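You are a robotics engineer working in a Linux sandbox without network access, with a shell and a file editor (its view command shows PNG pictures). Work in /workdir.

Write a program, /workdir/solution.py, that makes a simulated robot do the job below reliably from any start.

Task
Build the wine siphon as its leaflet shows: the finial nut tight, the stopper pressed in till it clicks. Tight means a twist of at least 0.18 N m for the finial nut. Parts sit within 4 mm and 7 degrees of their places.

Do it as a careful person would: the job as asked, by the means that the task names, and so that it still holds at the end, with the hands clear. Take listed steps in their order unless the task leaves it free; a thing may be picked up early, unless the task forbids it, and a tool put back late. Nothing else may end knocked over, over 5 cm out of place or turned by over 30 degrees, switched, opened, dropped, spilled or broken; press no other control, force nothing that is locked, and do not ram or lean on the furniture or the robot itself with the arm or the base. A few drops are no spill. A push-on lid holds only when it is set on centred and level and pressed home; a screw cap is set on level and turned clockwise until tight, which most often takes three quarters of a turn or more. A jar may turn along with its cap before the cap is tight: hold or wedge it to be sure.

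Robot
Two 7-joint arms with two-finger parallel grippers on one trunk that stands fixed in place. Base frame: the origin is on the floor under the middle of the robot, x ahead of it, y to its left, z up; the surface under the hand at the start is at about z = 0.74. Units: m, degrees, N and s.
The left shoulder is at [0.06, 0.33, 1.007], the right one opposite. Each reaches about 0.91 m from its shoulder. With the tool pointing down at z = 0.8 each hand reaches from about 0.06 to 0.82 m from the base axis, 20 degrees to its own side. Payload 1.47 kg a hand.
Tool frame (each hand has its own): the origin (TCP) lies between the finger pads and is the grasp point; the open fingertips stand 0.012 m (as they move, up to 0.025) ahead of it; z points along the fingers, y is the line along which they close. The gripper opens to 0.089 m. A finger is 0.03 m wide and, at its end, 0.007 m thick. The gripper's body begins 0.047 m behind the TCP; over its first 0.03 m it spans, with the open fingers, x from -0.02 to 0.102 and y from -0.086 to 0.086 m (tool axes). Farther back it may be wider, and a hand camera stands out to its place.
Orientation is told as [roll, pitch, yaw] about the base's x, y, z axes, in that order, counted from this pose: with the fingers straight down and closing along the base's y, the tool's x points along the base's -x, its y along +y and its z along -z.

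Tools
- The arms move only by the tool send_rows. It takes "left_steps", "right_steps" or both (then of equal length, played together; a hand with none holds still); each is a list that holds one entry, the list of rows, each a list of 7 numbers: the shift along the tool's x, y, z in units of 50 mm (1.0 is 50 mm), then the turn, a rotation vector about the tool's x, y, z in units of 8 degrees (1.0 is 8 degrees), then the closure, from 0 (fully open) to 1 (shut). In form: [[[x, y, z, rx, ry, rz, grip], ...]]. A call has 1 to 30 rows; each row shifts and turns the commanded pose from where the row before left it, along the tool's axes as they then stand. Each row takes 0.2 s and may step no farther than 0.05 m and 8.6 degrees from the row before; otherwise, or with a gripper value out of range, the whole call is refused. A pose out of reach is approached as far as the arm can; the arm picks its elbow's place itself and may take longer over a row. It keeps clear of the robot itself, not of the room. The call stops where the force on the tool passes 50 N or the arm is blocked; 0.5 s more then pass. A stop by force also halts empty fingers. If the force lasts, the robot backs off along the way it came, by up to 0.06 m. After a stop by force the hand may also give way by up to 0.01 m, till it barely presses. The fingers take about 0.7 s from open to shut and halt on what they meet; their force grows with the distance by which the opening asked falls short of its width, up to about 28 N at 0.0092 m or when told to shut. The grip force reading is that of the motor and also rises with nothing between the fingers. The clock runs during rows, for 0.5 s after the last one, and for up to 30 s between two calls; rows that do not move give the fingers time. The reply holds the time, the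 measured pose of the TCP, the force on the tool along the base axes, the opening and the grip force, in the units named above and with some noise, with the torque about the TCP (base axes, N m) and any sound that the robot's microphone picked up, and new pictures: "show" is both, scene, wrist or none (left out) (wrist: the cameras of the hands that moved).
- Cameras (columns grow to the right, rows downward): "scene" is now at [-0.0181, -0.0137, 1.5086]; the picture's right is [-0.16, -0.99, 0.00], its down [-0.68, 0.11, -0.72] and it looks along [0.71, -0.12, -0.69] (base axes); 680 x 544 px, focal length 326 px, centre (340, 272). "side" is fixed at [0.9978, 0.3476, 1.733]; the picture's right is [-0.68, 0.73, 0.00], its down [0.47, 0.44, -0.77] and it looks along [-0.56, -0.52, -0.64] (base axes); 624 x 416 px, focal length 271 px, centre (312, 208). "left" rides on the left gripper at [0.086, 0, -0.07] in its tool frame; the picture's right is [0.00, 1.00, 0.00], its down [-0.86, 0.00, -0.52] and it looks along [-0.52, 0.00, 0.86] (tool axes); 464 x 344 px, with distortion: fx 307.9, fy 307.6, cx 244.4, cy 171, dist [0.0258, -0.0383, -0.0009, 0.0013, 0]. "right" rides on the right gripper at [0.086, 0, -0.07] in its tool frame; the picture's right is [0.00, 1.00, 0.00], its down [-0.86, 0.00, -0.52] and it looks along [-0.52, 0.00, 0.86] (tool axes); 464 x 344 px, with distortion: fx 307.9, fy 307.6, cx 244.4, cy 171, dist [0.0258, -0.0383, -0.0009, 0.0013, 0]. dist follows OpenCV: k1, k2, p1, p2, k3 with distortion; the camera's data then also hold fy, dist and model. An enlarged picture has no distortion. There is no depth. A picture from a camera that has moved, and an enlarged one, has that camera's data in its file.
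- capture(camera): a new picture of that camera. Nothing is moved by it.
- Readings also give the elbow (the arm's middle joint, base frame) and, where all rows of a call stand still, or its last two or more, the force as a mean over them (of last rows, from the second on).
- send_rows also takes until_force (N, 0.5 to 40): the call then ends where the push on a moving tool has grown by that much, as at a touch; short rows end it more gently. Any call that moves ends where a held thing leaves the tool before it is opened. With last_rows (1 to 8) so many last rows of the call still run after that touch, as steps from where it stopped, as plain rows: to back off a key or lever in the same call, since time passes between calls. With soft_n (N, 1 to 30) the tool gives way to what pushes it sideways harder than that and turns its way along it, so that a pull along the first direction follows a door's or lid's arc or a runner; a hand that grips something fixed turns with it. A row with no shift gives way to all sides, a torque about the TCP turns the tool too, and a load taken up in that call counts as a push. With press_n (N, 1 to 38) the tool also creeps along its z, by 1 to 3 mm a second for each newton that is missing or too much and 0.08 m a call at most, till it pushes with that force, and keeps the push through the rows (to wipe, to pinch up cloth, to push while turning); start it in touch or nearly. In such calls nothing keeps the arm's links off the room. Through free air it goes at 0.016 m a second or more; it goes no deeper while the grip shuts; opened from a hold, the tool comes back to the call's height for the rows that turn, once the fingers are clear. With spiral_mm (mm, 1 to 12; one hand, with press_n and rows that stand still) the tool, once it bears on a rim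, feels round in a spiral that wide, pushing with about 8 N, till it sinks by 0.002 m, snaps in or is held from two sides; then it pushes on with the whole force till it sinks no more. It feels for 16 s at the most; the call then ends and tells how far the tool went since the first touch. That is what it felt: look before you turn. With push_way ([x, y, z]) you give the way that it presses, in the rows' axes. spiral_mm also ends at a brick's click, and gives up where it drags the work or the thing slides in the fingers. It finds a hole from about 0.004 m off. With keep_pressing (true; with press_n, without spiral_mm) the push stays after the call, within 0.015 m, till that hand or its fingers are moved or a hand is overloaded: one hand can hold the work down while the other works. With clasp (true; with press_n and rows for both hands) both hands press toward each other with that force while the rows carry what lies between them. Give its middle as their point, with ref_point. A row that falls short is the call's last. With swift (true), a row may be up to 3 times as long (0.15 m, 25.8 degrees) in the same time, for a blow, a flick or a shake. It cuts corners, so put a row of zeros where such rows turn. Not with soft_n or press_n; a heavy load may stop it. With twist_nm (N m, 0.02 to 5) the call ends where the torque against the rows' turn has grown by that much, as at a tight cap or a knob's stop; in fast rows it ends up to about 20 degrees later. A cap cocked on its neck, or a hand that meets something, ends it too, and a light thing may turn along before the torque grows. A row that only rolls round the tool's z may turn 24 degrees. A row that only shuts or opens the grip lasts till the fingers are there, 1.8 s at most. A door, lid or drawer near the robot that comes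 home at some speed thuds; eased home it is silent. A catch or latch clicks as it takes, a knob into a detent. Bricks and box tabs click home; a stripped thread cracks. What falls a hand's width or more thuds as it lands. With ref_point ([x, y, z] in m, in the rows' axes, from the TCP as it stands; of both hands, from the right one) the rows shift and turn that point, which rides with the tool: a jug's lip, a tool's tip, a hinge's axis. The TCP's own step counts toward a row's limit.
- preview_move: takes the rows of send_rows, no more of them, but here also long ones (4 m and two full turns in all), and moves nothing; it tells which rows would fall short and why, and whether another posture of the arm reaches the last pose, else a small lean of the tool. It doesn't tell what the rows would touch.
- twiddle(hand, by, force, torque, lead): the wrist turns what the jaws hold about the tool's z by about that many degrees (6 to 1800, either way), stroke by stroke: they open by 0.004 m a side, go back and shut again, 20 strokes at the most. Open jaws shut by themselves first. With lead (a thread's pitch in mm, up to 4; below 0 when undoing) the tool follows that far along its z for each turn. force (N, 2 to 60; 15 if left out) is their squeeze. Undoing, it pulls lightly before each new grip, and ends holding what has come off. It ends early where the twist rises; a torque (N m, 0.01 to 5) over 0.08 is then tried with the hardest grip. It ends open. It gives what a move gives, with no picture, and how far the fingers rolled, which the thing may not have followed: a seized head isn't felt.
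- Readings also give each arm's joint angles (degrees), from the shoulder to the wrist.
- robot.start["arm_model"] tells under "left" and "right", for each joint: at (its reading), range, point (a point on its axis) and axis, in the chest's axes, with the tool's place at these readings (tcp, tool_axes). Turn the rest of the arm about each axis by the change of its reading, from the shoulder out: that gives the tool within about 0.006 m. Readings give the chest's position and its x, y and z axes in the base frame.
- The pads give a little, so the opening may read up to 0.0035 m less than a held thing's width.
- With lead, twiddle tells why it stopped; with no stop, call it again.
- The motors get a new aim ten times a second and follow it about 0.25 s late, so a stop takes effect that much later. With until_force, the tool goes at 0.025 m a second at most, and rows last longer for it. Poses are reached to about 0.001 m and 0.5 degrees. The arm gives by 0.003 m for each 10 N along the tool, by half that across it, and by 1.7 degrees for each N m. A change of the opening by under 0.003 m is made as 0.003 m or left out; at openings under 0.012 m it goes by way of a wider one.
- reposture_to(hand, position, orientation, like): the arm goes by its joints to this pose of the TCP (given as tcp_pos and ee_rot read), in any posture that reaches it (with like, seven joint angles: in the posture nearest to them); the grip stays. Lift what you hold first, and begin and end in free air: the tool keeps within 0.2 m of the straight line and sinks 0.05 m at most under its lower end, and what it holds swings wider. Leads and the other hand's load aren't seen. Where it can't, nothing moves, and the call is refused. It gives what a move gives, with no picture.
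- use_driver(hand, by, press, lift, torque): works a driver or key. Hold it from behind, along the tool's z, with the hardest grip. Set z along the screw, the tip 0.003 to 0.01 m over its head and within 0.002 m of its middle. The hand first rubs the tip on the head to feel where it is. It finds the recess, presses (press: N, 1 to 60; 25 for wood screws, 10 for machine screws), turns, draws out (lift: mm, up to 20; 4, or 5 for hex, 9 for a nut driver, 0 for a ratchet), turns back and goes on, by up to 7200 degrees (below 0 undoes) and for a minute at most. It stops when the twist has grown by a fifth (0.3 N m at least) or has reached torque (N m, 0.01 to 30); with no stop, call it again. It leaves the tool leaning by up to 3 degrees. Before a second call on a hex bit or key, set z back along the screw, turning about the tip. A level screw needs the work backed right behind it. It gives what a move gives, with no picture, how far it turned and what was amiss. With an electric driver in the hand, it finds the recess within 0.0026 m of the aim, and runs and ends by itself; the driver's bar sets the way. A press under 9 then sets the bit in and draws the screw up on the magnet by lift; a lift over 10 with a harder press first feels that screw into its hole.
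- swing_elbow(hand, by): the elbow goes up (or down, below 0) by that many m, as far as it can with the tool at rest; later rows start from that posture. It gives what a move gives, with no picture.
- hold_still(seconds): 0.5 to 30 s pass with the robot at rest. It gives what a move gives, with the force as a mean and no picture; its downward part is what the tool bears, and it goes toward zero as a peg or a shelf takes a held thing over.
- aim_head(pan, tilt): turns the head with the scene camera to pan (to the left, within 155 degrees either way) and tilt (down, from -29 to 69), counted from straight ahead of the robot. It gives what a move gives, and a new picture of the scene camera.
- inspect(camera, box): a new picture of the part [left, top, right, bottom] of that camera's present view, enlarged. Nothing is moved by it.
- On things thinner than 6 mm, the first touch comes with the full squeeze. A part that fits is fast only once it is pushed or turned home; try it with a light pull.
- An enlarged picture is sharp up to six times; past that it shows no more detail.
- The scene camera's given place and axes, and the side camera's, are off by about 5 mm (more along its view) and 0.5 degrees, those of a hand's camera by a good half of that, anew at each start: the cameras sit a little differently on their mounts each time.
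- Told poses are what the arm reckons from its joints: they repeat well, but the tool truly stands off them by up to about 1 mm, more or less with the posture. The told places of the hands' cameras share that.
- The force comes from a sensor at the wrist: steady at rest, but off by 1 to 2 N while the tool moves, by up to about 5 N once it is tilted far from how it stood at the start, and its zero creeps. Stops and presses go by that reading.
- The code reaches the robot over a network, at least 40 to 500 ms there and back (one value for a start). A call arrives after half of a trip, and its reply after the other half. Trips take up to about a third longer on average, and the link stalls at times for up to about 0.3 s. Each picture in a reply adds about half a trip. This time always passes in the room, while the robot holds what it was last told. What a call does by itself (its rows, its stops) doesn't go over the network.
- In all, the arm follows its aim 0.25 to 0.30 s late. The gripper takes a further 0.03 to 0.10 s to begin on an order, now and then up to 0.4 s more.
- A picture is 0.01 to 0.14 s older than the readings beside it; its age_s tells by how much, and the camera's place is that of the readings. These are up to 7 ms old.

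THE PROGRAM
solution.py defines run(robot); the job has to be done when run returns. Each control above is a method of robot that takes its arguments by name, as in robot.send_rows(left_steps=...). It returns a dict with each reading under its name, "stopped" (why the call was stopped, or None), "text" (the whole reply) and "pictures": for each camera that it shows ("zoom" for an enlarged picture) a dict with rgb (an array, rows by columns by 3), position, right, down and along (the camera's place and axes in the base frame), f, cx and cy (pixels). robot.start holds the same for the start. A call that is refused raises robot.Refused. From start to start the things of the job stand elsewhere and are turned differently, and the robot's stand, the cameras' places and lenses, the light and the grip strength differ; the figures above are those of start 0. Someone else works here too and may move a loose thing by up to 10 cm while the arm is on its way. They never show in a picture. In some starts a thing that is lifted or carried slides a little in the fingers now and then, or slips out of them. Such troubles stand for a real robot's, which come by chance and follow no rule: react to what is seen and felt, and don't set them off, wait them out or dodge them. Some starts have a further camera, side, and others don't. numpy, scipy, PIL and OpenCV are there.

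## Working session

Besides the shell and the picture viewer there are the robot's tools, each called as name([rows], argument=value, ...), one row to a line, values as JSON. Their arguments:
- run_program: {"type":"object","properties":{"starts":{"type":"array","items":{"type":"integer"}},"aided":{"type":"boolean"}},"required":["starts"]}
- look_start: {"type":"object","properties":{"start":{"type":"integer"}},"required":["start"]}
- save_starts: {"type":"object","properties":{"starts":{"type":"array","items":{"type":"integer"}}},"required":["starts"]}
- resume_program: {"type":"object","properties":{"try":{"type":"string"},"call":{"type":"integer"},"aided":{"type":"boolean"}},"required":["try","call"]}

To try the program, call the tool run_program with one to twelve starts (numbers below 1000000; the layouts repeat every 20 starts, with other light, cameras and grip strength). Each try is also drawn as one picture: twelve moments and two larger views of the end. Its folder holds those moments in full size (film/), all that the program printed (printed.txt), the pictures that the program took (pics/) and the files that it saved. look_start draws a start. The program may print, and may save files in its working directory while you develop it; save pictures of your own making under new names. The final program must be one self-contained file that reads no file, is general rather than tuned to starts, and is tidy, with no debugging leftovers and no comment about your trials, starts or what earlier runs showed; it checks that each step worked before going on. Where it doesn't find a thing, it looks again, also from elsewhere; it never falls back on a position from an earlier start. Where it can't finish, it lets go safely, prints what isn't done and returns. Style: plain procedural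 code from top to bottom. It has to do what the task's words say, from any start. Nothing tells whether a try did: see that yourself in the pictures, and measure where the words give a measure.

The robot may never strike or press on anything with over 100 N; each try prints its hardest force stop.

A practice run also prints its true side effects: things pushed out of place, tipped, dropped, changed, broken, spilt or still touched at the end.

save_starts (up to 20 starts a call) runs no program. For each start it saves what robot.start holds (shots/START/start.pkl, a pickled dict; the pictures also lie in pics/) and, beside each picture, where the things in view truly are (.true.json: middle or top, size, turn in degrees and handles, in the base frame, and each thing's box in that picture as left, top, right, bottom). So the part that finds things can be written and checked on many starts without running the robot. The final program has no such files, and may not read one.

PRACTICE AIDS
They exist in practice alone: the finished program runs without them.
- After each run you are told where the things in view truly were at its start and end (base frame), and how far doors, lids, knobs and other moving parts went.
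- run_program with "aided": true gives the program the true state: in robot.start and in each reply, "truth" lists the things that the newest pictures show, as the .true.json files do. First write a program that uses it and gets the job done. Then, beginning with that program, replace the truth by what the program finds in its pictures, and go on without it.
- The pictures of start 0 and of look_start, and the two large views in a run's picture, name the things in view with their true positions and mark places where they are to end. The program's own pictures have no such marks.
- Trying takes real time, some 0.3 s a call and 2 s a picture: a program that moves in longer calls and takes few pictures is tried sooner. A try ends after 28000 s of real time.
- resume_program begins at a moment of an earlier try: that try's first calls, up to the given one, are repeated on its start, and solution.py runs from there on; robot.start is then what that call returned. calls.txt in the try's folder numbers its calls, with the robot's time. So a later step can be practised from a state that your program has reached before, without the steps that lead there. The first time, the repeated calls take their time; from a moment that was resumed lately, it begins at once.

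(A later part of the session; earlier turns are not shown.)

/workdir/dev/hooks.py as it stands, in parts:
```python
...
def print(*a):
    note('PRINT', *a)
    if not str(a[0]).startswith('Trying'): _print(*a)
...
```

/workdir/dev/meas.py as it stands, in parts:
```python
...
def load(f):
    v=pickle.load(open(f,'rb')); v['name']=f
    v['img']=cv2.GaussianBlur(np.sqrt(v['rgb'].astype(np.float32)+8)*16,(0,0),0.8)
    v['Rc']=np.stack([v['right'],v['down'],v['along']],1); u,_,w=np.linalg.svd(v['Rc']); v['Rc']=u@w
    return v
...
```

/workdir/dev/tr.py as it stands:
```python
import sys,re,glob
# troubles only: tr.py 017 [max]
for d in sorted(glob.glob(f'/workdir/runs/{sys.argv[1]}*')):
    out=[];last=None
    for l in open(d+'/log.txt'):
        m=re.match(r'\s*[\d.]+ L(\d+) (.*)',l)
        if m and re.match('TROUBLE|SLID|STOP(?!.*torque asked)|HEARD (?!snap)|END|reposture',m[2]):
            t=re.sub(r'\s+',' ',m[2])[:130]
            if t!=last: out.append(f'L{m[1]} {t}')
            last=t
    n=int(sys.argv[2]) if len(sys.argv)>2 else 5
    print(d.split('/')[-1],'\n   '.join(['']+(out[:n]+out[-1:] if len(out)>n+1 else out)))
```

run_program(starts=[78,73,74,89,79,61,62,63,64,67,68,71], aided=true)

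```text
start 78: the program ran to its end; ended at 818 s after 330 calls; force stops 0; side effects: none; picture: runs/019_start78/film.png
truly, at the start (base frame, m): copper drip dish middle [0.507, -0.02, 0.747], turned 36.0 degrees; stoneware tasting cup middle [0.512, 0.402, 0.764], turned -108.0 degrees; square iron post middle [0.615, 0.211, 0.813], turned -87.0 degrees; ring arm middle [0.605, -0.218, 0.746], turned -124.0 degrees; iron vine leaf middle [0.541, 0.097, 0.746], turned -98.0 degrees; cork ring middle [0.615, -0.357, 0.749], turned 39.0 degrees; siphon flask middle [0.607, 0.386, 0.823], turned 93.0 degrees; ice tube middle [0.61, 0.306, 0.786], turned 93.0 degrees; finial nut middle [0.495, -0.157, 0.753], turned -96.0 degrees; tube stopper middle [0.613, 0.259, 0.757], turned 93.0 degrees; siphon foot middle [0.68, 0.01, 0.768], turned -90.0 degrees; parts holder middle [0.611, 0.303, 0.768], turned -87.0 degrees
truly, at the end (base frame, m): copper drip dish middle [0.681, 0.05, 0.763], turned 36.0 degrees; stoneware tasting cup middle [0.679, 0.049, 0.784], turned -138.0 degrees; square iron post middle [0.68, -0.039, 0.824], turned -180.0 degrees; ring arm middle [0.68, 0.016, 0.863], turned -91.0 degrees; iron vine leaf middle [0.679, -0.064, 0.876], turned -91.0 degrees; cork ring middle [0.681, 0.051, 0.87], turned 45.0 degrees; siphon flask middle [0.681, 0.05, 0.906], turned 136.0 degrees; ice tube middle [0.679, 0.05, 0.954], turned 149.0 degrees; finial nut middle [0.679, -0.038, 0.899], turned 167.0 degrees; tube stopper middle [0.679, 0.051, 0.998], turned 146.0 degrees; parts holder middle [0.611, 0.303, 0.768], turned -87.0 degrees
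The siphon is built.

start 73: the program ran to its end; ended at 845 s after 287 calls; force stops 0; side effects: none; picture: runs/019_start73/film.png
truly, at the start (base frame, m): copper drip dish middle [0.517, -0.016, 0.747], turned -135.0 degrees; stoneware tasting cup middle [0.497, 0.148, 0.764], turned -34.0 degrees; square iron post middle [0.653, 0.145, 0.813], turned -92.0 degrees; ring arm middle [0.673, -0.293, 0.746], turned -61.0 degrees; iron vine leaf middle [0.514, -0.2, 0.746], turned 18.0 degrees; cork ring middle [0.497, -0.337, 0.749], turned 166.0 degrees; siphon flask middle [0.658, 0.32, 0.823], turned 88.0 degrees; ice tube middle [0.656, 0.24, 0.786], turned 88.0 degrees; finial nut middle [0.601, -0.182, 0.753], turned -174.0 degrees; tube stopper middle [0.654, 0.193, 0.757], turned 88.0 degrees; siphon foot middle [0.63, -0.04, 0.768], turned -90.0 degrees; parts holder middle [0.656, 0.238, 0.768], turned -92.0 degrees; tap leaflet middle [0.811, 0.18, 0.873], turned 90.0 degrees
truly, at the end (base frame, m): copper drip dish middle [0.63, 0.0, 0.763], turned -135.0 degrees; stoneware tasting cup middle [0.63, -0.001, 0.784], turned -34.0 degrees; square iron post middle [0.63, -0.089, 0.824], turned -90.0 degrees; ring arm middle [0.63, -0.034, 0.863], turned -90.0 degrees; iron vine leaf middle [0.63, -0.114, 0.876], turned -90.0 degrees; cork ring middle [0.63, 0.001, 0.87], turned -164.0 degrees; siphon flask middle [0.665, 0.288, 0.842], turned 79.0 degrees; ice tube middle [0.656, 0.239, 0.786], turned 89.0 degrees; finial nut middle [0.63, -0.088, 0.899], turned -71.0 degrees; tube stopper middle [0.654, 0.193, 0.757], turned 89.0 degrees
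Giving up, as the flask could not be set in its place.
Not done: flask, tube, stopper.

start 74: the program ran to its end; ended at 380 s after 144 calls; force stops 0; side effects: none; picture: runs/019_start74/film.png
truly, at the start (base frame, m): copper drip dish middle [0.461, 0.216, 0.747], turned 92.0 degrees; stoneware tasting cup middle [0.479, 0.339, 0.764], turned -66.0 degrees; square iron post middle [0.591, 0.2, 0.813], turned -92.0 degrees; ring arm middle [0.52, -0.224, 0.746], turned -19.0 degrees; iron vine leaf middle [0.466, 0.07, 0.746], turned 98.0 degrees; cork ring middle [0.632, -0.369, 0.749], turned -119.0 degrees; siphon flask middle [0.596, 0.375, 0.823], turned 88.0 degrees; ice tube middle [0.594, 0.295, 0.786], turned 88.0 degrees; finial nut middle [0.442, -0.363, 0.753], turned -45.0 degrees; tube stopper middle [0.592, 0.248, 0.757], turned 88.0 degrees; parts holder middle [0.594, 0.292, 0.768], turned -92.0 degrees; siphon foot middle [0.58, 0.06, 0.768], turned -90.0 degrees; siphon leaflet middle [0.811, -0.189, 0.873], turned -94.0 degrees; tap leaflet middle [0.761, 0.28, 0.873], turned 90.0 degrees
truly, at the end (base frame, m): copper drip dish middle [0.581, 0.1, 0.763], turned 91.0 degrees; stoneware tasting cup middle [0.579, 0.099, 0.784], turned -62.0 degrees; square iron post middle [0.58, 0.011, 0.824], turned -90.0 degrees; ring arm middle [0.58, 0.067, 0.86], turned -90.0 degrees; iron vine leaf middle [0.482, 0.054, 0.746], turned 138.0 degrees; cork ring middle [0.632, -0.369, 0.749], turned -119.0 degrees; siphon flask middle [0.596, 0.375, 0.823], turned 88.0 degrees; ice tube middle [0.594, 0.295, 0.786], turned 88.0 degrees; finial nut middle [0.44, -0.316, 0.757], turned -120.0 degrees; tube stopper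 middle [0.592, 0.248, 0.757], turned 88.0 degrees; siphon foot middle [0.58, 0.06, 0.768], turned -90.0 degrees; parts holder middle [0.594, 0.292, 0.768], turned -92.0 degrees; tap leaflet middle [0.761, 0.28, 0.873], turned 90.0 degrees; siphon leaflet middle [0.811, -0.189, 0.873], turned -94.0 degrees
CRASH         ^^^^^^^^^^^^^^^^^^^^^^^^^^^^^^^^^^^^^^^
RuntimeError: too many troubles

start 89: the program ran to its end; ended at 741 s after 303 calls; force stops 0; side effects: none; picture: runs/019_start89/film.png
truly, at the start (base frame, m): copper drip dish middle [0.521, 0.071, 0.747], turned 114.0 degrees; stoneware tasting cup middle [0.495, -0.028, 0.764], turned -160.0 degrees; square iron post middle [0.618, 0.18, 0.813], turned -68.0 degrees; ring arm middle [0.614, -0.316, 0.746], turned -82.0 degrees; iron vine leaf middle [0.493, -0.118, 0.746], turned 39.0 degrees; cork ring middle [0.496, -0.416, 0.749], turned -141.0 degrees; siphon flask middle [0.554, 0.343, 0.823], turned 112.0 degrees; ice tube middle [0.583, 0.269, 0.786], turned 112.0 degrees; finial nut middle [0.636, -0.196, 0.753], turned -15.0 degrees; tube stopper middle [0.6, 0.225, 0.757], turned 112.0 degrees; siphon foot middle [0.63, -0.04, 0.768], turned -90.0 degrees; parts holder middle [0.584, 0.266, 0.768], turned -68.0 degrees; siphon leaflet middle [0.82, -0.295, 0.873], turned -96.0 degrees
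truly, at the end (base frame, m): copper drip dish middle [0.629, 0.002, 0.763], turned 113.0 degrees; stoneware tasting cup middle [0.628, 0.001, 0.784], turned -160.0 degrees; square iron post middle [0.63, -0.089, 0.824], turned -90.0 degrees; ring arm middle [0.63, -0.033, 0.863], turned -90.0 degrees; iron vine leaf middle [0.63, -0.114, 0.876], turned -90.0 degrees; cork ring middle [0.63, 0.0, 0.87], turned -111.0 degrees; siphon flask middle [0.631, 0.0, 0.906], turned 75.0 degrees; ice tube middle [0.631, 0.0, 0.954], turned 61.0 degrees; finial nut middle [0.63, -0.088, 0.899], turned -72.0 degrees; tube stopper middle [0.631, 0.001, 0.998], turned 135.0 degrees; parts holder middle [0.584, 0.266, 0.768], turned -68.0 degrees
The siphon is built.

start 79: the program ran to its end; ended at 220 s after 83 calls; force stops 0; side effects: none; picture: runs/019_start79/film.png
truly, at the start (base frame, m): copper drip dish middle [0.382, -0.051, 0.747], turned -32.0 degrees; stoneware tasting cup middle [0.405, 0.109, 0.764], turned 43.0 degrees; square iron post middle [0.505, 0.199, 0.813], turned -94.0 degrees; ring arm middle [0.47, -0.285, 0.746], turned 179.0 degrees; iron vine leaf middle [0.398, -0.165, 0.746], turned 106.0 degrees; cork ring middle [0.436, -0.456, 0.749], turned -21.0 degrees; siphon flask middle [0.518, 0.374, 0.823], turned 86.0 degrees; ice tube middle [0.512, 0.294, 0.786], turned 86.0 degrees; finial nut middle [0.587, -0.361, 0.753], turned 161.0 degrees; tube stopper middle [0.508, 0.247, 0.757], turned 86.0 degrees; siphon foot middle [0.53, 0.01, 0.768], turned -90.0 degrees; parts holder middle [0.512, 0.291, 0.768], turned -94.0 degrees; siphon leaflet middle [0.754, -0.229, 0.873], turned -97.0 degrees; tap leaflet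 middle [0.711, 0.23, 0.873], turned 90.0 degrees
truly, at the end (base frame, m): copper drip dish middle [0.382, -0.051, 0.747], turned -32.0 degrees; stoneware tasting cup middle [0.405, 0.109, 0.764], turned 43.0 degrees; square iron post middle [0.505, 0.199, 0.813], turned -94.0 degrees; ring arm middle [0.47, -0.285, 0.746], turned 179.0 degrees; iron vine leaf middle [0.398, -0.165, 0.746], turned 106.0 degrees; cork ring middle [0.436, -0.456, 0.749], turned -21.0 degrees; siphon flask middle [0.518, 0.374, 0.823], turned 86.0 degrees; ice tube middle [0.512, 0.294, 0.786], turned 86.0 degrees; finial nut middle [0.378, -0.369, 0.754], turned -120.0 degrees; tube stopper middle [0.508, 0.247, 0.757], turned 86.0 degrees; basket pin middle [0.585, -0.52, 0.769], turned 90.0 degrees; pin block middle [0.585, -0.545, 0.751], turned 90.0 degrees; basket pin middle [0.585, -0.57, 0.769], turned 90.0 degrees; thrust plate middle [0.695, -0.545, 0.751], turned 90.0 degrees; spindle wing nut middle [0.585, -0.67, 0.752], turned 90.0 degrees; siphon leaflet middle [0.754, -0.229, 0.873], turned -97.0 degrees
CRASH         ^^^^^^^^^^^^^^^^^^^^^^^^^^^^^^^^^^^^^^^
RuntimeError: too many troubles

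start 61: the program ran to its end; ended at 818 s after 330 calls; force stops 0; side effects: none; picture: runs/019_start61/film.png
truly, at the start (base frame, m): copper drip dish middle [0.387, 0.002, 0.747], turned 103.0 degrees; stoneware tasting cup middle [0.384, 0.266, 0.764], turned -7.0 degrees; square iron post middle [0.555, 0.157, 0.813], turned -88.0 degrees; ring arm middle [0.578, -0.22, 0.746], turned -100.0 degrees; iron vine leaf middle [0.422, -0.166, 0.746], turned -92.0 degrees; cork ring middle [0.436, -0.497, 0.749], turned 156.0 degrees; siphon flask middle [0.55, 0.332, 0.823], turned 92.0 degrees; ice tube middle [0.552, 0.252, 0.786], turned 92.0 degrees; finial nut middle [0.629, -0.352, 0.753], turned 172.0 degrees; tube stopper middle [0.554, 0.205, 0.757], turned 92.0 degrees; tap leaflet middle [0.711, 0.23, 0.873], turned 90.0 degrees; parts holder middle [0.553, 0.249, 0.768], turned -88.0 degrees; siphon foot middle [0.53, 0.01, 0.768], turned -90.0 degrees; siphon leaflet middle [0.781, -0.24, 0.873], turned -88.0 degrees; scrap dish middle [0.89, 0.38, 0.751], turned 90.0 degrees; basket pin middle [0.585, -0.52, 0.769], turned 90.0 degrees
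truly, at the end (base frame, m): copper drip dish middle [0.53, 0.051, 0.763], turned 103.0 degrees; stoneware tasting cup middle [0.53, 0.05, 0.784], turned -4.0 degrees; square iron post middle [0.53, -0.039, 0.824], turned -90.0 degrees; ring arm middle [0.531, 0.017, 0.863], turned -91.0 degrees; iron vine leaf middle [0.53, -0.064, 0.876], turned -91.0 degrees; cork ring middle [0.531, 0.05, 0.87], turned 155.0 degrees; siphon flask middle [0.531, 0.049, 0.906], turned 86.0 degrees; ice tube middle [0.53, 0.051, 0.954], turned 75.0 degrees; finial nut middle [0.53, -0.038, 0.899], turned -136.0 degrees; tube stopper middle [0.53, 0.052, 0.998], turned 90.0 degrees; basket pin middle [0.585, -0.52, 0.769], turned 90.0 degrees; parts holder middle [0.552, 0.249, 0.768], turned -88.0 degrees; basket pin middle [0.585, -0.57, 0.769], turned 90.0 degrees; pin block middle [0.585, -0.545, 0.751], turned 90.0 degrees
The siphon is built.

start 62: the program ran to its end; ended at 899 s after 361 calls; force stops 0; side effects: none; picture: runs/019_start62/film.png
truly, at the start (base frame, m): copper drip dish middle [0.354, 0.126, 0.747], turned 99.0 degrees; stoneware tasting cup middle [0.424, 0.245, 0.764], turned 48.0 degrees; square iron post middle [0.51, 0.129, 0.813], turned -95.0 degrees; ring arm middle [0.403, -0.231, 0.746], turned 96.0 degrees; iron vine leaf middle [0.389, -0.059, 0.746], turned 163.0 degrees; cork ring middle [0.454, -0.498, 0.749], turned 151.0 degrees; siphon flask middle [0.524, 0.303, 0.823], turned 85.0 degrees; ice tube middle [0.517, 0.223, 0.786], turned 85.0 degrees; finial nut middle [0.508, -0.378, 0.753], turned -90.0 degrees; tube stopper middle [0.514, 0.176, 0.757], turned 85.0 degrees; parts holder middle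 [0.517, 0.221, 0.768], turned -95.0 degrees; siphon foot middle [0.53, -0.09, 0.768], turned -90.0 degrees; tap leaflet middle [0.711, 0.13, 0.873], turned 90.0 degrees; siphon leaflet middle [0.707, -0.348, 0.873], turned -88.0 degrees
truly, at the end (base frame, m): copper drip dish middle [0.53, -0.05, 0.763], turned 98.0 degrees; stoneware tasting cup middle [0.53, -0.052, 0.784], turned 51.0 degrees; square iron post middle [0.53, -0.139, 0.824], turned -90.0 degrees; ring arm middle [0.531, -0.083, 0.863], turned -91.0 degrees; iron vine leaf middle [0.529, -0.164, 0.876], turned -91.0 degrees; siphon flask middle [0.531, -0.051, 0.906], turned 75.0 degrees; ice tube middle [0.531, -0.05, 0.954], turned 43.0 degrees; finial nut middle [0.53, -0.138, 0.899], turned -179.0 degrees; tube stopper middle [0.531, -0.05, 0.998], turned 59.0 degrees; parts holder middle [0.517, 0.221, 0.768], turned -95.0 degrees; basket pin middle [0.585, -0.62, 0.769], turned 90.0 degrees; siphon leaflet middle [0.707, -0.348, 0.873], turned -88.0 degrees
The siphon is built.

start 63: the program ran to its end; ended at 626 s after 294 calls; force stops 0; side effects: none; picture: runs/019_start63/film.png
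truly, at the start (base frame, m): copper drip dish middle [0.381, 0.071, 0.747], turned 30.0 degrees; stoneware tasting cup middle [0.402, -0.162, 0.764], turned 94.0 degrees; square iron post middle [0.519, 0.073, 0.813], turned -84.0 degrees; ring arm middle [0.548, -0.387, 0.746], turned -73.0 degrees; iron vine leaf middle [0.543, -0.555, 0.746], turned 26.0 degrees; cork ring middle [0.407, -0.534, 0.749], turned -161.0 degrees; siphon flask middle [0.501, 0.247, 0.823], turned 96.0 degrees; ice tube middle [0.509, 0.167, 0.786], turned 96.0 degrees; finial nut middle [0.421, -0.268, 0.753], turned -107.0 degrees; tube stopper middle [0.514, 0.12, 0.757], turned 96.0 degrees; parts holder middle [0.509, 0.165, 0.768], turned -84.0 degrees; tap leaflet middle [0.711, 0.08, 0.873], turned 90.0 degrees; siphon foot middle [0.53, -0.14, 0.768], turned -90.0 degrees; siphon leaflet middle [0.74, -0.391, 0.873], turned -90.0 degrees
truly, at the end (base frame, m): copper drip dish middle [0.53, -0.1, 0.763], turned 30.0 degrees; stoneware tasting cup middle [0.53, -0.1, 0.784], turned 94.0 degrees; square iron post middle [0.53, -0.189, 0.824], turned -90.0 degrees; ring arm middle [0.53, -0.133, 0.861], turned -90.0 degrees; iron vine leaf middle [0.53, -0.214, 0.874], turned -90.0 degrees; cork ring middle [0.407, -0.534, 0.749], turned -161.0 degrees; siphon flask middle [0.501, 0.247, 0.823], turned 96.0 degrees; ice tube middle [0.509, 0.167, 0.786], turned 96.0 degrees; finial nut middle [0.386, -0.345, 0.754], turned 20.0 degrees; tube stopper middle [0.514, 0.12, 0.757], turned 96.0 degrees; parts holder middle [0.509, 0.165, 0.768], turned -84.0 degrees
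CRASH         ^^^^^^^^^^^^^^^^^^^^^^^^^^^^^^^^^^^^^^^
RuntimeError: too many troubles

start 64: the program ran to its end; ended at 821 s after 301 calls; force stops 0; side effects: none; picture: runs/019_start64/film.png
truly, at the start (base frame, m): copper drip dish middle [0.415, 0.24, 0.747], turned -102.0 degrees; stoneware tasting cup middle [0.458, 0.054, 0.764], turned -5.0 degrees; square iron post middle [0.54, 0.121, 0.813], turned -90.0 degrees; ring arm middle [0.59, -0.491, 0.746], turned -57.0 degrees; iron vine leaf middle [0.365, -0.385, 0.746], turned 93.0 degrees; cork ring middle [0.496, -0.28, 0.749], turned -49.0 degrees; siphon flask middle [0.541, 0.296, 0.823], turned 90.0 degrees; ice tube middle [0.54, 0.216, 0.786], turned 90.0 degrees; finial nut middle [0.488, -0.411, 0.753], turned -80.0 degrees; tube stopper middle [0.54, 0.169, 0.757], turned 90.0 degrees; siphon foot middle [0.53, -0.09, 0.768], turned -90.0 degrees; parts holder middle [0.54, 0.213, 0.768], turned -90.0 degrees; tap leaflet middle [0.711, 0.13, 0.873], turned 90.0 degrees; siphon leaflet middle [0.796, -0.33, 0.873], turned -90.0 degrees
truly, at the end (base frame, m): copper drip dish middle [0.529, -0.05, 0.763], turned -117.0 degrees; stoneware tasting cup middle [0.528, -0.051, 0.784], turned -6.0 degrees; square iron post middle [0.53, -0.139, 0.824], turned -90.0 degrees; ring arm middle [0.531, -0.083, 0.863], turned -90.0 degrees; iron vine leaf middle [0.529, -0.164, 0.876], turned -91.0 degrees; cork ring middle [0.531, -0.05, 0.87], turned -50.0 degrees; siphon flask middle [0.531, -0.051, 0.906], turned 75.0 degrees; ice tube middle [0.53, -0.05, 0.954], turned 60.0 degrees; finial nut middle [0.53, -0.138, 0.899], turned -103.0 degrees; tube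 stopper middle [0.53, -0.049, 0.998], turned 45.0 degrees; parts holder middle [0.54, 0.213, 0.768], turned -90.0 degrees; basket pin middle [0.585, -0.62, 0.769], turned 90.0 degrees
The siphon is built.

start 67: the program ran to its end; ended at 771 s after 294 calls; force stops 0; side effects: none; picture: runs/019_start67/film.png
truly, at the start (base frame, m): copper drip dish middle [0.364, 0.183, 0.747], turned 178.0 degrees; stoneware tasting cup middle [0.373, 0.431, 0.764], turned -46.0 degrees; square iron post middle [0.488, 0.257, 0.813], turned -85.0 degrees; ring arm middle [0.478, -0.161, 0.746], turned -114.0 degrees; iron vine leaf middle [0.368, -0.336, 0.746], turned 34.0 degrees; cork ring middle [0.336, -0.033, 0.749], turned -18.0 degrees; siphon flask middle [0.472, 0.431, 0.823], turned 95.0 degrees; ice tube middle [0.479, 0.351, 0.786], turned 95.0 degrees; finial nut middle [0.369, -0.219, 0.753], turned 63.0 degrees; tube stopper middle [0.484, 0.304, 0.757], turned 95.0 degrees; tap leaflet middle [0.661, 0.28, 0.873], turned 90.0 degrees; parts holder middle [0.479, 0.349, 0.768], turned -85.0 degrees; siphon leaflet middle [0.681, -0.188, 0.873], turned -89.0 degrees; siphon foot middle [0.48, 0.06, 0.768], turned -90.0 degrees; basket pin middle [0.535, -0.47, 0.769], turned 90.0 degrees
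truly, at the end (base frame, m): copper drip dish middle [0.481, 0.1, 0.763], turned 178.0 degrees; stoneware tasting cup middle [0.479, 0.099, 0.784], turned -46.0 degrees; square iron post middle [0.48, 0.011, 0.824], turned -90.0 degrees; ring arm middle [0.48, 0.066, 0.863], turned -90.0 degrees; iron vine leaf middle [0.48, -0.014, 0.876], turned -90.0 degrees; cork ring middle [0.481, 0.1, 0.87], turned -32.0 degrees; siphon flask middle [0.481, 0.099, 0.906], turned 91.0 degrees; ice tube middle [0.48, 0.1, 0.954], turned 90.0 degrees; finial nut middle [0.48, 0.012, 0.899], turned 123.0 degrees; tube stopper middle [0.481, 0.1, 0.998], turned 60.0 degrees; parts holder middle [0.479, 0.349, 0.768], turned -85.0 degrees; basket pin middle [0.535, -0.47, 0.769], turned 90.0 degrees; basket pin middle [0.535, -0.52, 0.769], turned 90.0 degrees; pin block middle [0.535, -0.495, 0.751], turned 90.0 degrees; spindle wing nut middle [0.535, -0.62, 0.752], turned 90.0 degrees; tap leaflet middle [0.661, 0.28, 0.873], turned 90.0 degrees
The siphon is built.

start 68: the program ran to its end; ended at 794 s after 315 calls; force stops 0; side effects: none; picture: runs/019_start68/film.png
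truly, at the start (base frame, m): copper drip dish middle [0.475, 0.184, 0.747], turned 78.0 degrees; stoneware tasting cup middle [0.461, 0.001, 0.764], turned -71.0 degrees; square iron post middle [0.596, 0.074, 0.813], turned -93.0 degrees; ring arm middle [0.549, -0.323, 0.746], turned -70.0 degrees; iron vine leaf middle [0.451, -0.559, 0.746], turned 106.0 degrees; cork ring middle [0.428, -0.43, 0.749], turned -114.0 degrees; siphon flask middle [0.606, 0.249, 0.823], turned 87.0 degrees; ice tube middle [0.601, 0.169, 0.786], turned 87.0 degrees; finial nut middle [0.427, -0.293, 0.753], turned -79.0 degrees; tube stopper middle [0.599, 0.122, 0.757], turned 87.0 degrees; siphon leaflet middle [0.799, -0.347, 0.873], turned -92.0 degrees; siphon foot middle [0.58, -0.09, 0.768], turned -90.0 degrees; pin block middle [0.635, -0.645, 0.751], turned 90.0 degrees; thrust plate middle [0.745, -0.645, 0.751], turned 90.0 degrees
truly, at the end (base frame, m): copper drip dish middle [0.58, -0.051, 0.763], turned 77.0 degrees; stoneware tasting cup middle [0.58, -0.05, 0.784], turned -72.0 degrees; ring arm middle [0.58, -0.084, 0.863], turned -91.0 degrees; iron vine leaf middle [0.579, -0.164, 0.876], turned -91.0 degrees; cork ring middle [0.58, -0.05, 0.87], turned -98.0 degrees; siphon flask middle [0.581, -0.051, 0.906], turned 45.0 degrees; ice tube middle [0.581, -0.051, 0.954], turned 44.0 degrees; finial nut middle [0.579, -0.138, 0.899], turned -103.0 degrees; tube stopper middle [0.581, -0.051, 0.998], turned 90.0 degrees
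The siphon is built.

start 71: the program ran to its end; ended at 877 s after 323 calls; force stops 0; side effects: none; picture: runs/019_start71/film.png
truly, at the start (base frame, m): copper drip dish middle [0.437, 0.116, 0.747], turned -175.0 degrees; stoneware tasting cup middle [0.372, 0.204, 0.764], turned -111.0 degrees; square iron post middle [0.546, 0.07, 0.813], turned -88.0 degrees; ring arm middle [0.436, -0.296, 0.746], turned -97.0 degrees; iron vine leaf middle [0.373, -0.012, 0.746], turned 175.0 degrees; cork ring middle [0.481, -0.503, 0.749], turned -129.0 degrees; siphon flask middle [0.54, 0.245, 0.823], turned 92.0 degrees; ice tube middle [0.542, 0.165, 0.786], turned 92.0 degrees; finial nut middle [0.43, -0.157, 0.753], turned 67.0 degrees; tube stopper middle [0.544, 0.118, 0.757], turned 92.0 degrees; parts holder middle [0.543, 0.163, 0.768], turned -88.0 degrees; tap leaflet middle [0.711, 0.13, 0.873], turned 90.0 degrees; siphon foot middle [0.53, -0.09, 0.768], turned -90.0 degrees
truly, at the end (base frame, m): copper drip dish middle [0.531, -0.049, 0.763], turned -176.0 degrees; stoneware tasting cup middle [0.53, -0.051, 0.784], turned -110.0 degrees; square iron post middle [0.53, -0.139, 0.824], turned -90.0 degrees; ring arm middle [0.531, -0.083, 0.863], turned -91.0 degrees; iron vine leaf middle [0.529, -0.164, 0.876], turned -92.0 degrees; cork ring middle [0.531, -0.048, 0.87], turned -82.0 degrees; siphon flask middle [0.53, -0.048, 0.906], turned 90.0 degrees; ice tube middle [0.53, -0.049, 0.954], turned 61.0 degrees; finial nut middle [0.53, -0.138, 0.899], turned 120.0 degrees; tube stopper middle [0.53, -0.048, 0.998], turned 105.0 degrees; basket pin middle [0.585, -0.62, 0.769], turned 90.0 degrees; parts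 holder middle [0.542, 0.163, 0.768], turned -88.0 degrees
The siphon is built.
```

```bash
cd /workdir/dev; python3 tr.py 019 | cut -c1-220; echo; sed -n '/plan flask/,$p' ../runs/019_start73/log.txt | grep -vE "true err" | sed -E 's/ +/ /g' | cut -c1-170 | head -40
```

```text
019_start61 
   L15 SLID nut
   L64 reposture left [ 66.9 -72.6 -41.8 130.3 -42.4 110.3 -102.5]
   L70 END real 2078 {'send_rows': 1368, 'inspect': 134, 'preview_move': 52, 'hold_still': 6, 'twiddle': 334, 'reposture_to': 3} cpu 93
019_start62 
   L11 SLID nut
   L74 END real 2286 {'send_rows': 1606, 'inspect': 151, 'preview_move': 61, 'twiddle': 323} cpu 83
019_start63 
   L38 STOP send_rows stopped in row 19 (right hand): the held thing left the tool; the commanded pose is now the measured one
   L38 HEARD thud
   L38 TROUBLE leaf the right hand was stopped: stopped in row 19 (right hand): the held thing left the tool; the commanded pose is now t
   L56 STOP send_rows stopped in row 8 (right hand): the held thing left the tool; the commanded pose is now the measured one
   L56 TROUBLE nut the right hand was stopped: stopped in row 8 (right hand): the held thing left the tool; the commanded pose is now the
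   L79 END real 1444 {'send_rows': 1010, 'inspect': 153, 'preview_move': 59, 'hold_still': 6, 'reposture_to': 3} cpu 109
019_start64 
   L66 END real 2048 {'send_rows': 1267, 'inspect': 153, 'preview_move': 52, 'hold_still': 5, 'twiddle': 429} cpu 81
019_start67 
   L54 reposture left [ 64.2 -69.7 -41.6 130.5 -41.1 108. -104.4]
   L66 END real 2102 {'send_rows': 1353, 'inspect': 138, 'preview_move': 62, 'twiddle': 396, 'reposture_to': 4} cpu 80
019_start68 
   L0 reposture left [-72. -50.5 33.9 133.4 25.6 91.5 175.2]
   L62 STOP send_rows stopped in row 11 (right hand): the arm was blocked (forearm on something outside); the commanded pose is now the m
   L62 TROUBLE stopper the hand touched something on its way to the stopper
   L62 reposture right [ -20.6 -38.8 1.5 135.6 1. 83. -156.2]
   L68 END real 1978 {'send_rows': 1266, 'reposture_to': 15, 'inspect': 129, 'preview_move': 42, 'hold_still': 10, 'twiddle': 353} cpu 79
019_start71 
   L12 reposture right [ 143.4 39.8 -167.5 134.9 8.2 84.1 -164.6]
   L50 TROUBLE flask the left hand falls short of [ 0.53 -0.049 1.087 45.092 0.176]
   L51 reposture left [ 73.2 -77.4 -41. 129.4 -45. 115.4 -97.3]
   L69 reposture right [ -11. -38.3 -5.2 134.7 -3.3 83.7 -151.4]
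   L69 END real 2118 {'send_rows': 1386, 'inspect': 143, 'preview_move': 57, 'reposture_to': 14, 'hold_still': 22, 'twiddle': 342} cpu 79
019_start73 
   L15 SLID nut
   L38 TROUBLE leaf the fingers closed to 0 mm on the leaf
   L55 reposture right [ -21.5 -38. 2.2 134.7 1.3 83.3 -156.7]
   L57 STOP send_rows stopped in row 6 (left hand): the held thing left the tool; the commanded pose is now the measured one
   L57 TROUBLE flask the left hand was stopped: stopped in row 6 (left hand): the held thing left the tool; the commanded pose is now the
   L73 END real 2004 {'send_rows': 1167, 'inspect': 160, 'preview_move': 108, 'hold_still': 2, 'twiddle': 356, 'reposture_to': 6} cpu 131
019_start74 
   L0 reposture left [-85.4 -58.5 39.1 132.3 32.9 97.6 166.1]
   L12 reposture right [ -25.8 -38.7 5.2 134.9 3.2 83.5 -158.6]
   L34 STOP send_rows stopped in row 9 (left hand): the held thing left the tool; the commanded pose is now the measured one
   L34 TROUBLE leaf the left hand was stopped: stopped in row 9 (left hand): the held thing left the tool; the commanded pose is now the 
   L35 TROUBLE leaf no hand can take the leaf
   L35 END real 919 {'send_rows': 584, 'reposture_to': 15, 'inspect': 70, 'preview_move': 44, 'hold_still': 2} cpu 122
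019_start78 
   L29 STOP send_rows stopped in row 5 (right hand): the held thing left the tool; the commanded pose is now the measured one
   L29 TROUBLE arm the right hand was stopped: stopped in row 5 (right hand): the held thing left the tool; the commanded pose is now the
   L51 reposture right [ -14.3 -38.1 -2.9 134.7 -1.9 83.6 -152.9]
   L54 SLID flask
   L59 STOP send_rows stopped in row 8 (left hand): the held thing left the tool; the commanded pose is now the measured one
   L71 END real 2129 {'send_rows': 1383, 'inspect': 160, 'preview_move': 65, 'twiddle': 354, 'reposture_to': 2, 'hold_still': 4} cpu 86
019_start79 
   L13 STOP send_rows stopped in row 7 (right hand): the held thing left the tool; the commanded pose is now the measured one
   L13 TROUBLE nut the right hand was stopped: stopped in row 7 (right hand): the held thing left the tool; the commanded pose is now the
   L18 reposture right [ -40. -39.9 14.9 134.6 9.7 84.5 -166.2]
   L18 TROUBLE nut the left hand falls short of [ 0.367 -0.363 0.868 -29.928 17.5 ]
   L18 TROUBLE nut the left hand falls short of [ 0.365 -0.357 0.911 -29.36 17.4 ]
   L18 END real 538 {'send_rows': 260, 'inspect': 43, 'preview_move': 71, 'reposture_to': 5, 'hold_still': 9} cpu 75
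019_start89 
   L32 reposture right [ 60.2 -66.7 -41.5 130.8 -39. 105.2 -107.8]
   L48 reposture right [ -16.6 -38.2 -1.4 134.9 -0.8 83.1 -154.3]
   L66 END real 1854 {'send_rows': 1182, 'inspect': 116, 'preview_move': 53, 'reposture_to': 4, 'twiddle': 345} cpu 76

 685.4 L55 plan flask left [ 0.653 0.315 0.907 43.522 22. ] [ 0.623 -0. 0.99 15.187 22. ] [ 0. 0. 18.6]
 690.0 L56 refit holder 0.74 [0.1 0.6 0. ] [ 0. 0. -0.3]
 690.0 L56 refit flask 0.73 [-0.2 -0.1 0. ] [-0. -0. -0.]
 693.5 L57 refit flask 0.73 [0.1 0. 0. ] [-0.1 0. -0. ]
 703.4 L57 gripped flask 0.0303 [ 0.1 -0.7 3. -0.3 0.2] [ 25. 19. -21. 110. -16. 39. -120.] [0.2 0.29 1.27]
 706.7 L57 STOP send_rows stopped in row 6 (left hand): the held thing left the tool; the commanded pose is now the measured one
 708.6 L57 PRINT Trying again, as the left hand was stopped: stopped in row 6 (left hand): the held thing left the tool; the commanded pose is now the measured one.
 708.6 L57 TROUBLE flask the left hand was stopped: stopped in row 6 (left hand): the held thing left the tool; the commanded pose is now the measured one
 716.3 L57 plan flask left [ 0.656 0.327 0.907 103.271 -22. ] [ 0.626 0.008 0.99 120.187 -22. ] [ 0. 0. 18.6]
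 720.6 L58 refit holder 0.2 [-3.7 2.1 0. ] [0. 0. 3.5]
 720.6 L58 find holder [[0.39, 0.18], [0.38, 0.17], [0.37, 0.17]] [0.6326 0.3634 0.74 ]
 727.7 L59 find holder [[0.84, 0.54], [0.65, 0.36], [0.56, 0.29]] [0.6557 0.2367 0.74 ]
 727.7 L59 plan flask left [ 0.656 0.326 0.907 103.799 -22. ] [ 0.626 0.008 0.99 120.187 -22. ] [ 0. 0. 18.6]
 736.0 L60 refit holder 0.23 [-0.7 -4. 0. ] [ 0. 0. -1.2]
 736.0 L60 find holder [[0.38, 0.17], [0.38, 0.16], [0.37, 0.18]] [0.6332 0.3577 0.74 ]
 743.1 L61 find holder [[0.86, 0.56], [0.65, 0.35], [0.56, 0.29]] [0.6558 0.2368 0.74 ]
 743.1 L61 plan flask left [ 0.656 0.326 0.907 103.703 -22. ] [ 0.626 0.008 0.99 120.187 -22. ] [ 0. 0. 18.6]
 751.8 L62 refit holder 0.25 [-7.1 -1.9 0. ] [0. 0. 2.5]
 751.8 L62 find holder [[0.41, 0.18], [0.38, 0.22], [0.38, 0.16]] [0.6386 0.3686 0.74 ]
 760.5 L63 find holder [[0.85, 0.55], [0.65, 0.35], [0.56, 0.29]] [0.6558 0.2365 0.74 ]
 760.5 L63 plan flask left [ 0.656 0.325 0.907 103.698 -22. ] [ 0.626 0.008 0.99 120.187 -22. ] [ 0. 0. 18.6]
 769.1 L64 refit holder 0.21 [-0.8 -4.6 0. ] [ 0. 0. -2.4]
 769.1 L64 find holder [[0.4, 0.23], [0.38, 0.18], [0.37, 0.17]] [0.7251 0.3228 0.74 ]
 777.3 L65 find holder [[0.85, 0.55], [0.64, 0.35], [0.56, 0.29]] [0.6558 0.2365 0.74 ]
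 777.3 L65 plan flask left [ 0.656 0.325 0.907 103.688 -22. ] [ 0.626 0.008 0.99 120.187 -22. ] [ 0. 0. 18.6]
 786.5 L66 refit holder 0.21 [-0.9 -4.4 0. ] [ 0. 0. -1.9]
 786.5 L66 find holder [[0.38, 0.18], [0.38, 0.22], [0.38, 0.17]] [0.7241 0.3522 0.74 ]
 794.0 L67 find holder [[0.85, 0.55], [0.66, 0.36], [0.58, 0.3]] [0.6559 0.2365 0.74 ]
 794.0 L67 plan flask left [ 0.656 0.325 0.907 103.68 -22. ] [ 0.626 0.008 0.99 120.187 -22. ] [ 0. 0. 18.6]
 802.2 L68 refit holder 0.25 [-0.5 -1. 0. ] [0. 0. 2.5]
 802.2 L68 find holder [[0.41, 0.19], [0.39, 0.17], [0.37, 0.17]] [0.6341 0.3586 0.74 ]
 809.2 L69 find holder [[0.85, 0.55], [0.65, 0.36], [0.57, 0.3]] [0.6558 0.2369 0.74 ]
 809.2 L69 plan flask left [ 0.656 0.326 0.907 103.679 -22. ] [ 0.626 0.008 0.99 120.187 -22. ] [ 0. 0. 18.6]
 816.9 L70 refit holder 0.23 [-0.6 -4.3 0. ] [ 0. 0. -1.7]
 816.9 L70 find holder [[0.4, 0.18], [0.39, 0.18], [0.38, 0.22]] [0.6378 0.368 0.74 ]
 823.7 L71 find holder [[0.85, 0.55], [0.64, 0.35], [0.55, 0.29]] [0.6556 0.237 0.74 ]
 823.7 L71 plan flask left [ 0.656 0.326 0.907 103.72 -22. ] [ 0.626 0.008 0.99 120.187 -22. ] [ 0. 0. 18.6]
 831.3 L72 refit holder 0.24 [ 0.2 -1.5 0. ] [0. 0. 2.9]
 831.3 L72 find holder [[0.4, 0.19], [0.4, 0.24], [0.37, 0.17]] [0.6381 0.3681 0.74 ]
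 838.0 L73 find holder [[0.85, 0.55], [0.65, 0.35], [0.55, 0.28]] [0.6558 0.2367 0.74 ]
```

```bash
cd /workdir/dev; cat vs.py | head -20; python3 vs.py 019_start73 57 58 59 60; python3 - <<'EOF'
import pickle,glob
for r,n,k in (('019_start73',59,'flask'),('019_start74',35,'leaf'),('019_start63',79,'nut'),('019_start63',58,'nut'),('019_start63',40,'leaf'),('019_start79',18,'nut'),('019_start78',30,'arm'),('019_start78',60,'tube')):
    p=pickle.load(open(f'/workdir/runs/{r}/v{n:03d}.pkl','rb')); print(r,n,{a:b for a,b in p['truth'][k].items() if a not in('box','boxes','name')})
EOF
```

```text
import cv2,numpy as np,sys
# vs.py run n n n ... -> /tmp/a.png
ims=[];d=None
for a in sys.argv[1:]:
    if '_' in a: d=a; continue
    ims.append(cv2.resize(cv2.imread(f'/workdir/runs/{d}/v{int(a):03d}.jpg'),(522,392),interpolation=cv2.INTER_AREA))
c=min(3,len(ims))
while len(ims)%c: ims.append(ims[0]*0)
cv2.imwrite('/tmp/a.png',np.vstack([np.hstack(ims[i:i+c]) for i in range(0,len(ims),c)]))
019_start73 59 {'centre': [0.665, 0.288, 0.842], 'size': [0.08, 0.076, 0.154], 'yaw': 79.0, 'tilt': 24, 'foot_top_z': [0.752, 0.931]}
019_start74 35 {'centre': [0.482, 0.054, 0.746], 'size': [0.074, 0.054, 0.012], 'yaw': 138.0, 'tilt': 0, 'foot_top_z': [0.74, 0.752]}
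019_start63 79 {'centre': [0.386, -0.345, 0.754], 'size': [0.027, 0.027, 0.035], 'yaw': 20.0, 'tilt': 72, 'foot_top_z': [0.735, 0.773]}
019_start63 58 {'centre': [0.38, -0.316, 0.754], 'size': [0.027, 0.027, 0.035], 'yaw': -88.0, 'tilt': 90, 'foot_top_z': [0.735, 0.772]}
019_start63 40 {'centre': [0.537, -0.289, 0.746], 'size': [0.074, 0.054, 0.012], 'yaw': -64.0, 'tilt': 0, 'foot_top_z': [0.74, 0.752]}
019_start79 18 {'centre': [0.378, -0.369, 0.754], 'size': [0.027, 0.027, 0.035], 'yaw': -120.0, 'tilt': 90, 'foot_top_z': [0.738, 0.769]}
019_start78 30 {'centre': [0.609, -0.206, 0.746], 'size': [0.135, 0.066, 0.012], 'yaw': -116.0, 'tilt': 0, 'foot_top_z': [0.74, 0.752]}
019_start78 60 {'centre': [0.611, 0.305, 0.786], 'size': [0.032, 0.03, 0.082], 'yaw': 92.0, 'tilt': 0, 'foot_top_z': [0.745, 0.827]}
```

View /tmp/a.png

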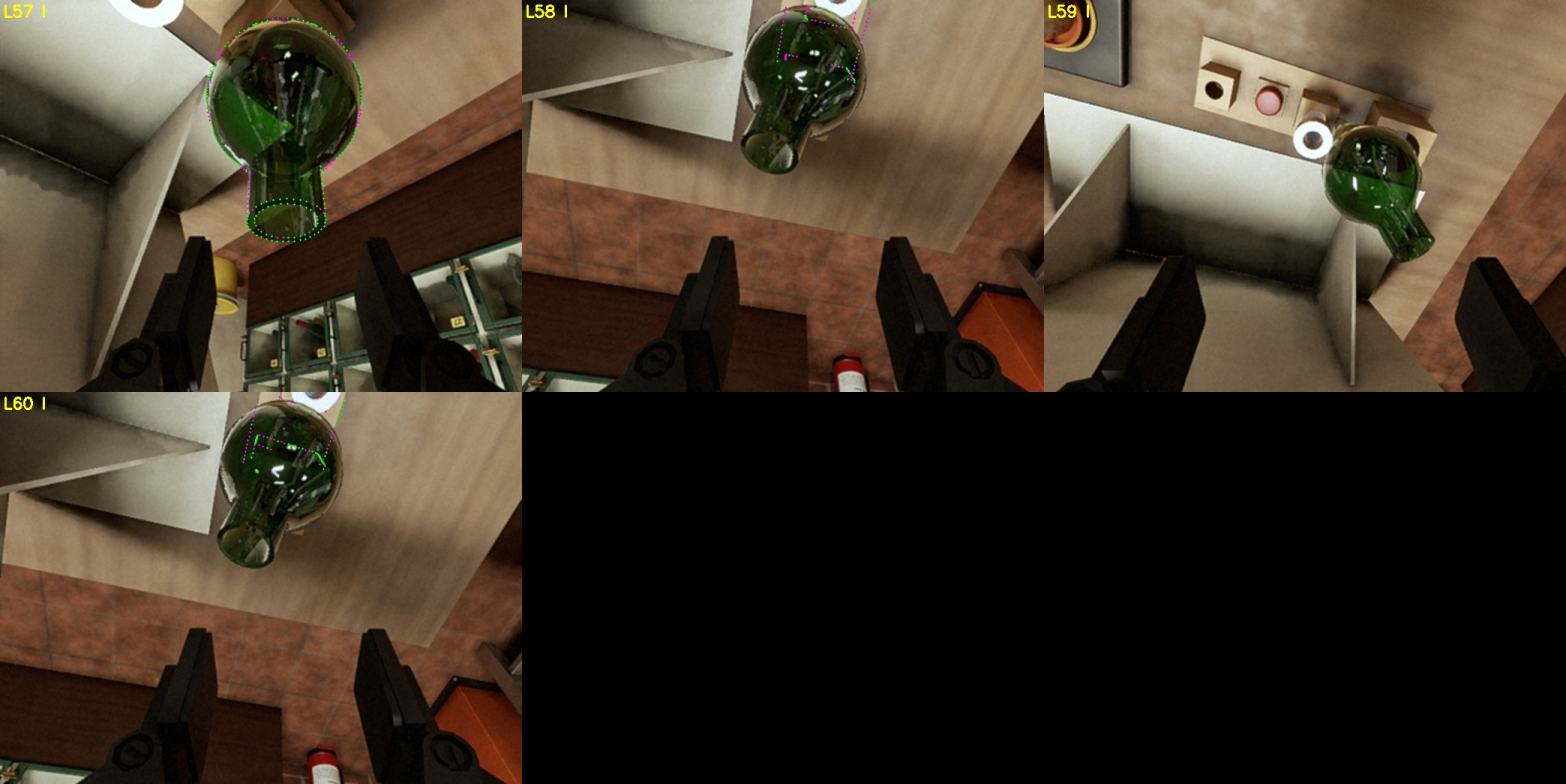

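```bash
cd /workdir/dev; f() { grep -vE "true err|PRINT" | sed -E 's/ +/ /g' | cut -c1-190; }; echo 74; sed -n '/plan leaf/,$p' ../runs/019_start74/log.txt | f | head -24; echo 79;  sed -n '/plan nut/,$p' ../runs/019_start79/log.txt | f | head -60
```

```text
74
 284.4 L32 plan leaf left [0.466 0.043 0.77 7.692 0. ] [ 0.583 0.012 0.899 179.914 0. ] [-4. 0. 21.5]
 289.5 L33 refit leaf 0.79 [-0.3 0.3 0. ] [ 0. 0. -0.3]
 292.0 L34 refit leaf 0.71 [-0.5 -0. 0. ] [ 0. 0. -0.1]
 292.0 L34 refit leaf 0.73 [-0.1 0. 0. ] [0. 0. 0.2]
 300.4 L34 gripped leaf 0.0239 [2.1 1.4 0.1 0.2 0.6] [ 55. 25. -20. 122. 15. 36. -148.] [0.17 0.2 1.25]
 302.7 L34 STOP send_rows stopped in row 9 (left hand): the held thing left the tool; the commanded pose is now the measured one
 305.1 L34 TROUBLE leaf the left hand was stopped: stopped in row 9 (left hand): the held thing left the tool; the commanded pose is now the measured one
 314.5 L34 plan leaf right [0.465 0.044 0.77 7.608 0. ] [ 0.583 0.012 0.899 -180.086 0. ] [-4. 0. 21.5]
 322.9 L35 refit leaf 0.15 [ 0.2 -4.7 0. ] [ 0. 0. -1.3]
 322.9 L35 find leaf [[1.05, 0.73], [0.83, 0.51], [0.45, 0.25]] [0.4996 0.0353 0.74 ]
 322.9 L35 TROUBLE leaf no hand can take the leaf
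 351.3 L35 TROUBLE leaf no hand can take the leaf
 379.6 L35 TROUBLE leaf no hand can take the leaf
 379.6 L35 Traceback (most recent call last):
 File "solution.py", line 1439, in persist
 if step(name):
 ~~~~^^^^^^
 File "solution.py", line 1410, in add_part
 relay(name)
 ~~~~~^^^^^^
 File "solution.py", line 1286, in relay
 raise Trouble(f'no hand can take the {name}')
<run_path>.Trouble: no hand can take the leaf

79
 46.5 L8 plan nut right [ 0.581 -0.36 0.772 -199.674 -32. ] [ 0.386 -0.37 0.772 -60. -32. ] [-3. 0. 20.9]
 82.9 L9 refit nut 0.67 [0.4 1.2 0. ] [0. 0. 0.6]
 88.1 L10 refit nut 0.14 [3.6 2.6 0. ] [ 0. 0. 11.1]
 88.1 L10 find nut [[0.51, 0.25], [0.35, 0.14], [0.32, 0.1]] [ 0.6796 -0.2967 0.74 ]
 96.9 L11 find nut [[0.85, 0.6], [0.84, 0.6], [0.7, 0.43]] [ 0.481 -0.3679 0.7531]
 96.9 L11 plan nut right [ 0.5 -0.364 0.768 -167.409 0. ] [ 0.382 -0.362 0.768 -60. 0. ] [ 0. 0. 14.9]
 116.2 L12 refit nut 0.68 [0.3 0.1 0. ] [ 0. 0. -0.2]
 118.9 L13 refit nut 0.73 [-0.5 -0.1 0. ] [ 0. 0. -0.]
 118.9 L13 refit nut 0.69 [-0.3 -0.1 0. ] [ 0. 0. -0.]
 128.8 L13 gripped nut 0.0268 [-0.3 -0.3 2. -0.2 -0. ] [-37. 19. 31. 134. -19. 31. -4.] [ 0.19 -0.39 1.27]
 128.8 L13 STOP send_rows stopped in row 7 (right hand): the held thing left the tool; the commanded pose is now the measured one
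 130.6 L13 TROUBLE nut the right hand was stopped: stopped in row 7 (right hand): the held thing left the tool; the commanded pose is now the measured one
 135.3 L13 plan nut right [ 0.5 -0.364 0.768 -167.65 0. ] [ 0.38 -0.364 0.768 -30. 0. ] [ 0. 0. 14.9]
 147.2 L14 refit nut 0.69 [1.4 3.1 0. ] [ 0. 0. -0.1]
 149.9 L15 refit nut 0.71 [-0.4 0.1 0. ] [ 0. -0. -0.1]
 149.9 L15 refit nut 0.68 [-0.3 0. 0. ] [ 0. 0. -0.2]
 157.4 L15 gripped nut 0.0268 [ 0.2 0.6 0.7 0. -0. ] [-35. 18. 30. 134. -18. 31. -3.] [ 0.19 -0.39 1.27]
 165.3 L16 refit nut 0.71 [ 0.2 -0.1 0.3] [0.2 0.4 0.1]
 165.3 L16 refit nut 0.71 [-0.4 0.2 1. ] [0.3 0.6 0.2]
 165.3 L16 refit nut 0.72 [-0.6 0.3 1.1] [0.4 0.5 0.2]
 175.8 L16 lower 3 True -0.0 [-0.1 -0.2 1.3]
 181.9 L17 refit nut 0.32 [-1.1 -0. 0. ] [0. 0. 9.2]
 181.9 L17 find nut [[0.72, 0.39], [0.72, 0.31], [0.68, 0.28]] [ 0.3716 -0.3589 0.74 ]
 186.7 L18 find nut [[1.06, 0.66], [1.06, 0.69], [0.78, 0.37]] [ 0.393 -0.3784 0.7531]
 192.8 L18 reposture right [ -40. -39.9 14.9 134.6 9.7 84.5 -166.2]
 195.0 L18 plan nut left [ 0.367 -0.363 0.772 -29.928 35. ] [ 0.376 -0.232 0.77 45. -55. ] [ 2.5 0. 21.7]
 199.9 L18 REACH left hand out of reach, approached as far as the arm can
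 205.3 L18 REACH left hand out of reach, approached as far as the arm can
 207.8 L18 TROUBLE nut the left hand falls short of [ 0.367 -0.363 0.868 -29.928 17.5 ]
 209.2 L18 REACH left hand out of reach, approached as far as the arm can
 211.6 L18 REACH left hand out of reach, approached as far as the arm can
 213.8 L18 TROUBLE nut the left hand falls short of [ 0.365 -0.357 0.911 -29.36 17.4 ]
 215.2 L18 REACH left hand out of reach, approached as far as the arm can
 217.5 L18 REACH left hand out of reach, approached as far as the arm can
 219.8 L18 TROUBLE nut the left hand falls short of [ 0.365 -0.357 0.911 -29.36 17.4 ]
 219.8 L18 Traceback (most recent call last):
 File "solution.py", line 1437, in persist
 clear_hand(STATE['plan'][0])
 ~~~~~~~~~~^^^^^^^^^^^^^^^^^^
 File "solution.py", line 1391, in clear_hand
 move(hand, vantage(hand, arm['stance'], 0.06), pace=0.01)
 ~~~~^^^^^^^^^^^^^^^^^^^^^^^^^^^^^^^^^^^^^^^^^^^^^^^^^^^^^
 File "solution.py", line 735, in move
 raise Trouble(f'the {hand} hand falls short of {np.round(goal, 3)}')
<run_path>.Trouble: the left hand falls short of [ 0.365 -0.357 0.911 -29.36 17.4 ]

During handling of the above exception, another exception occurred:

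Traceback (most recent call last):
 File "solution.py", line 1532, in run
 try: _run(_Robot(robot))
 ~~~~^^^^^^^^^^^^^^^
 File "solution.py", line 1466, in run
 build()
 ~~~~~^^
 File "solution.py", line 1451, in build
 persist(stand_up, 'nut')
 ~~~~~~~^^^^^^^^^^^^^^^^^
 File "solution.py", line 1443, in persist
 note('TROUBLE', name, trouble)
```

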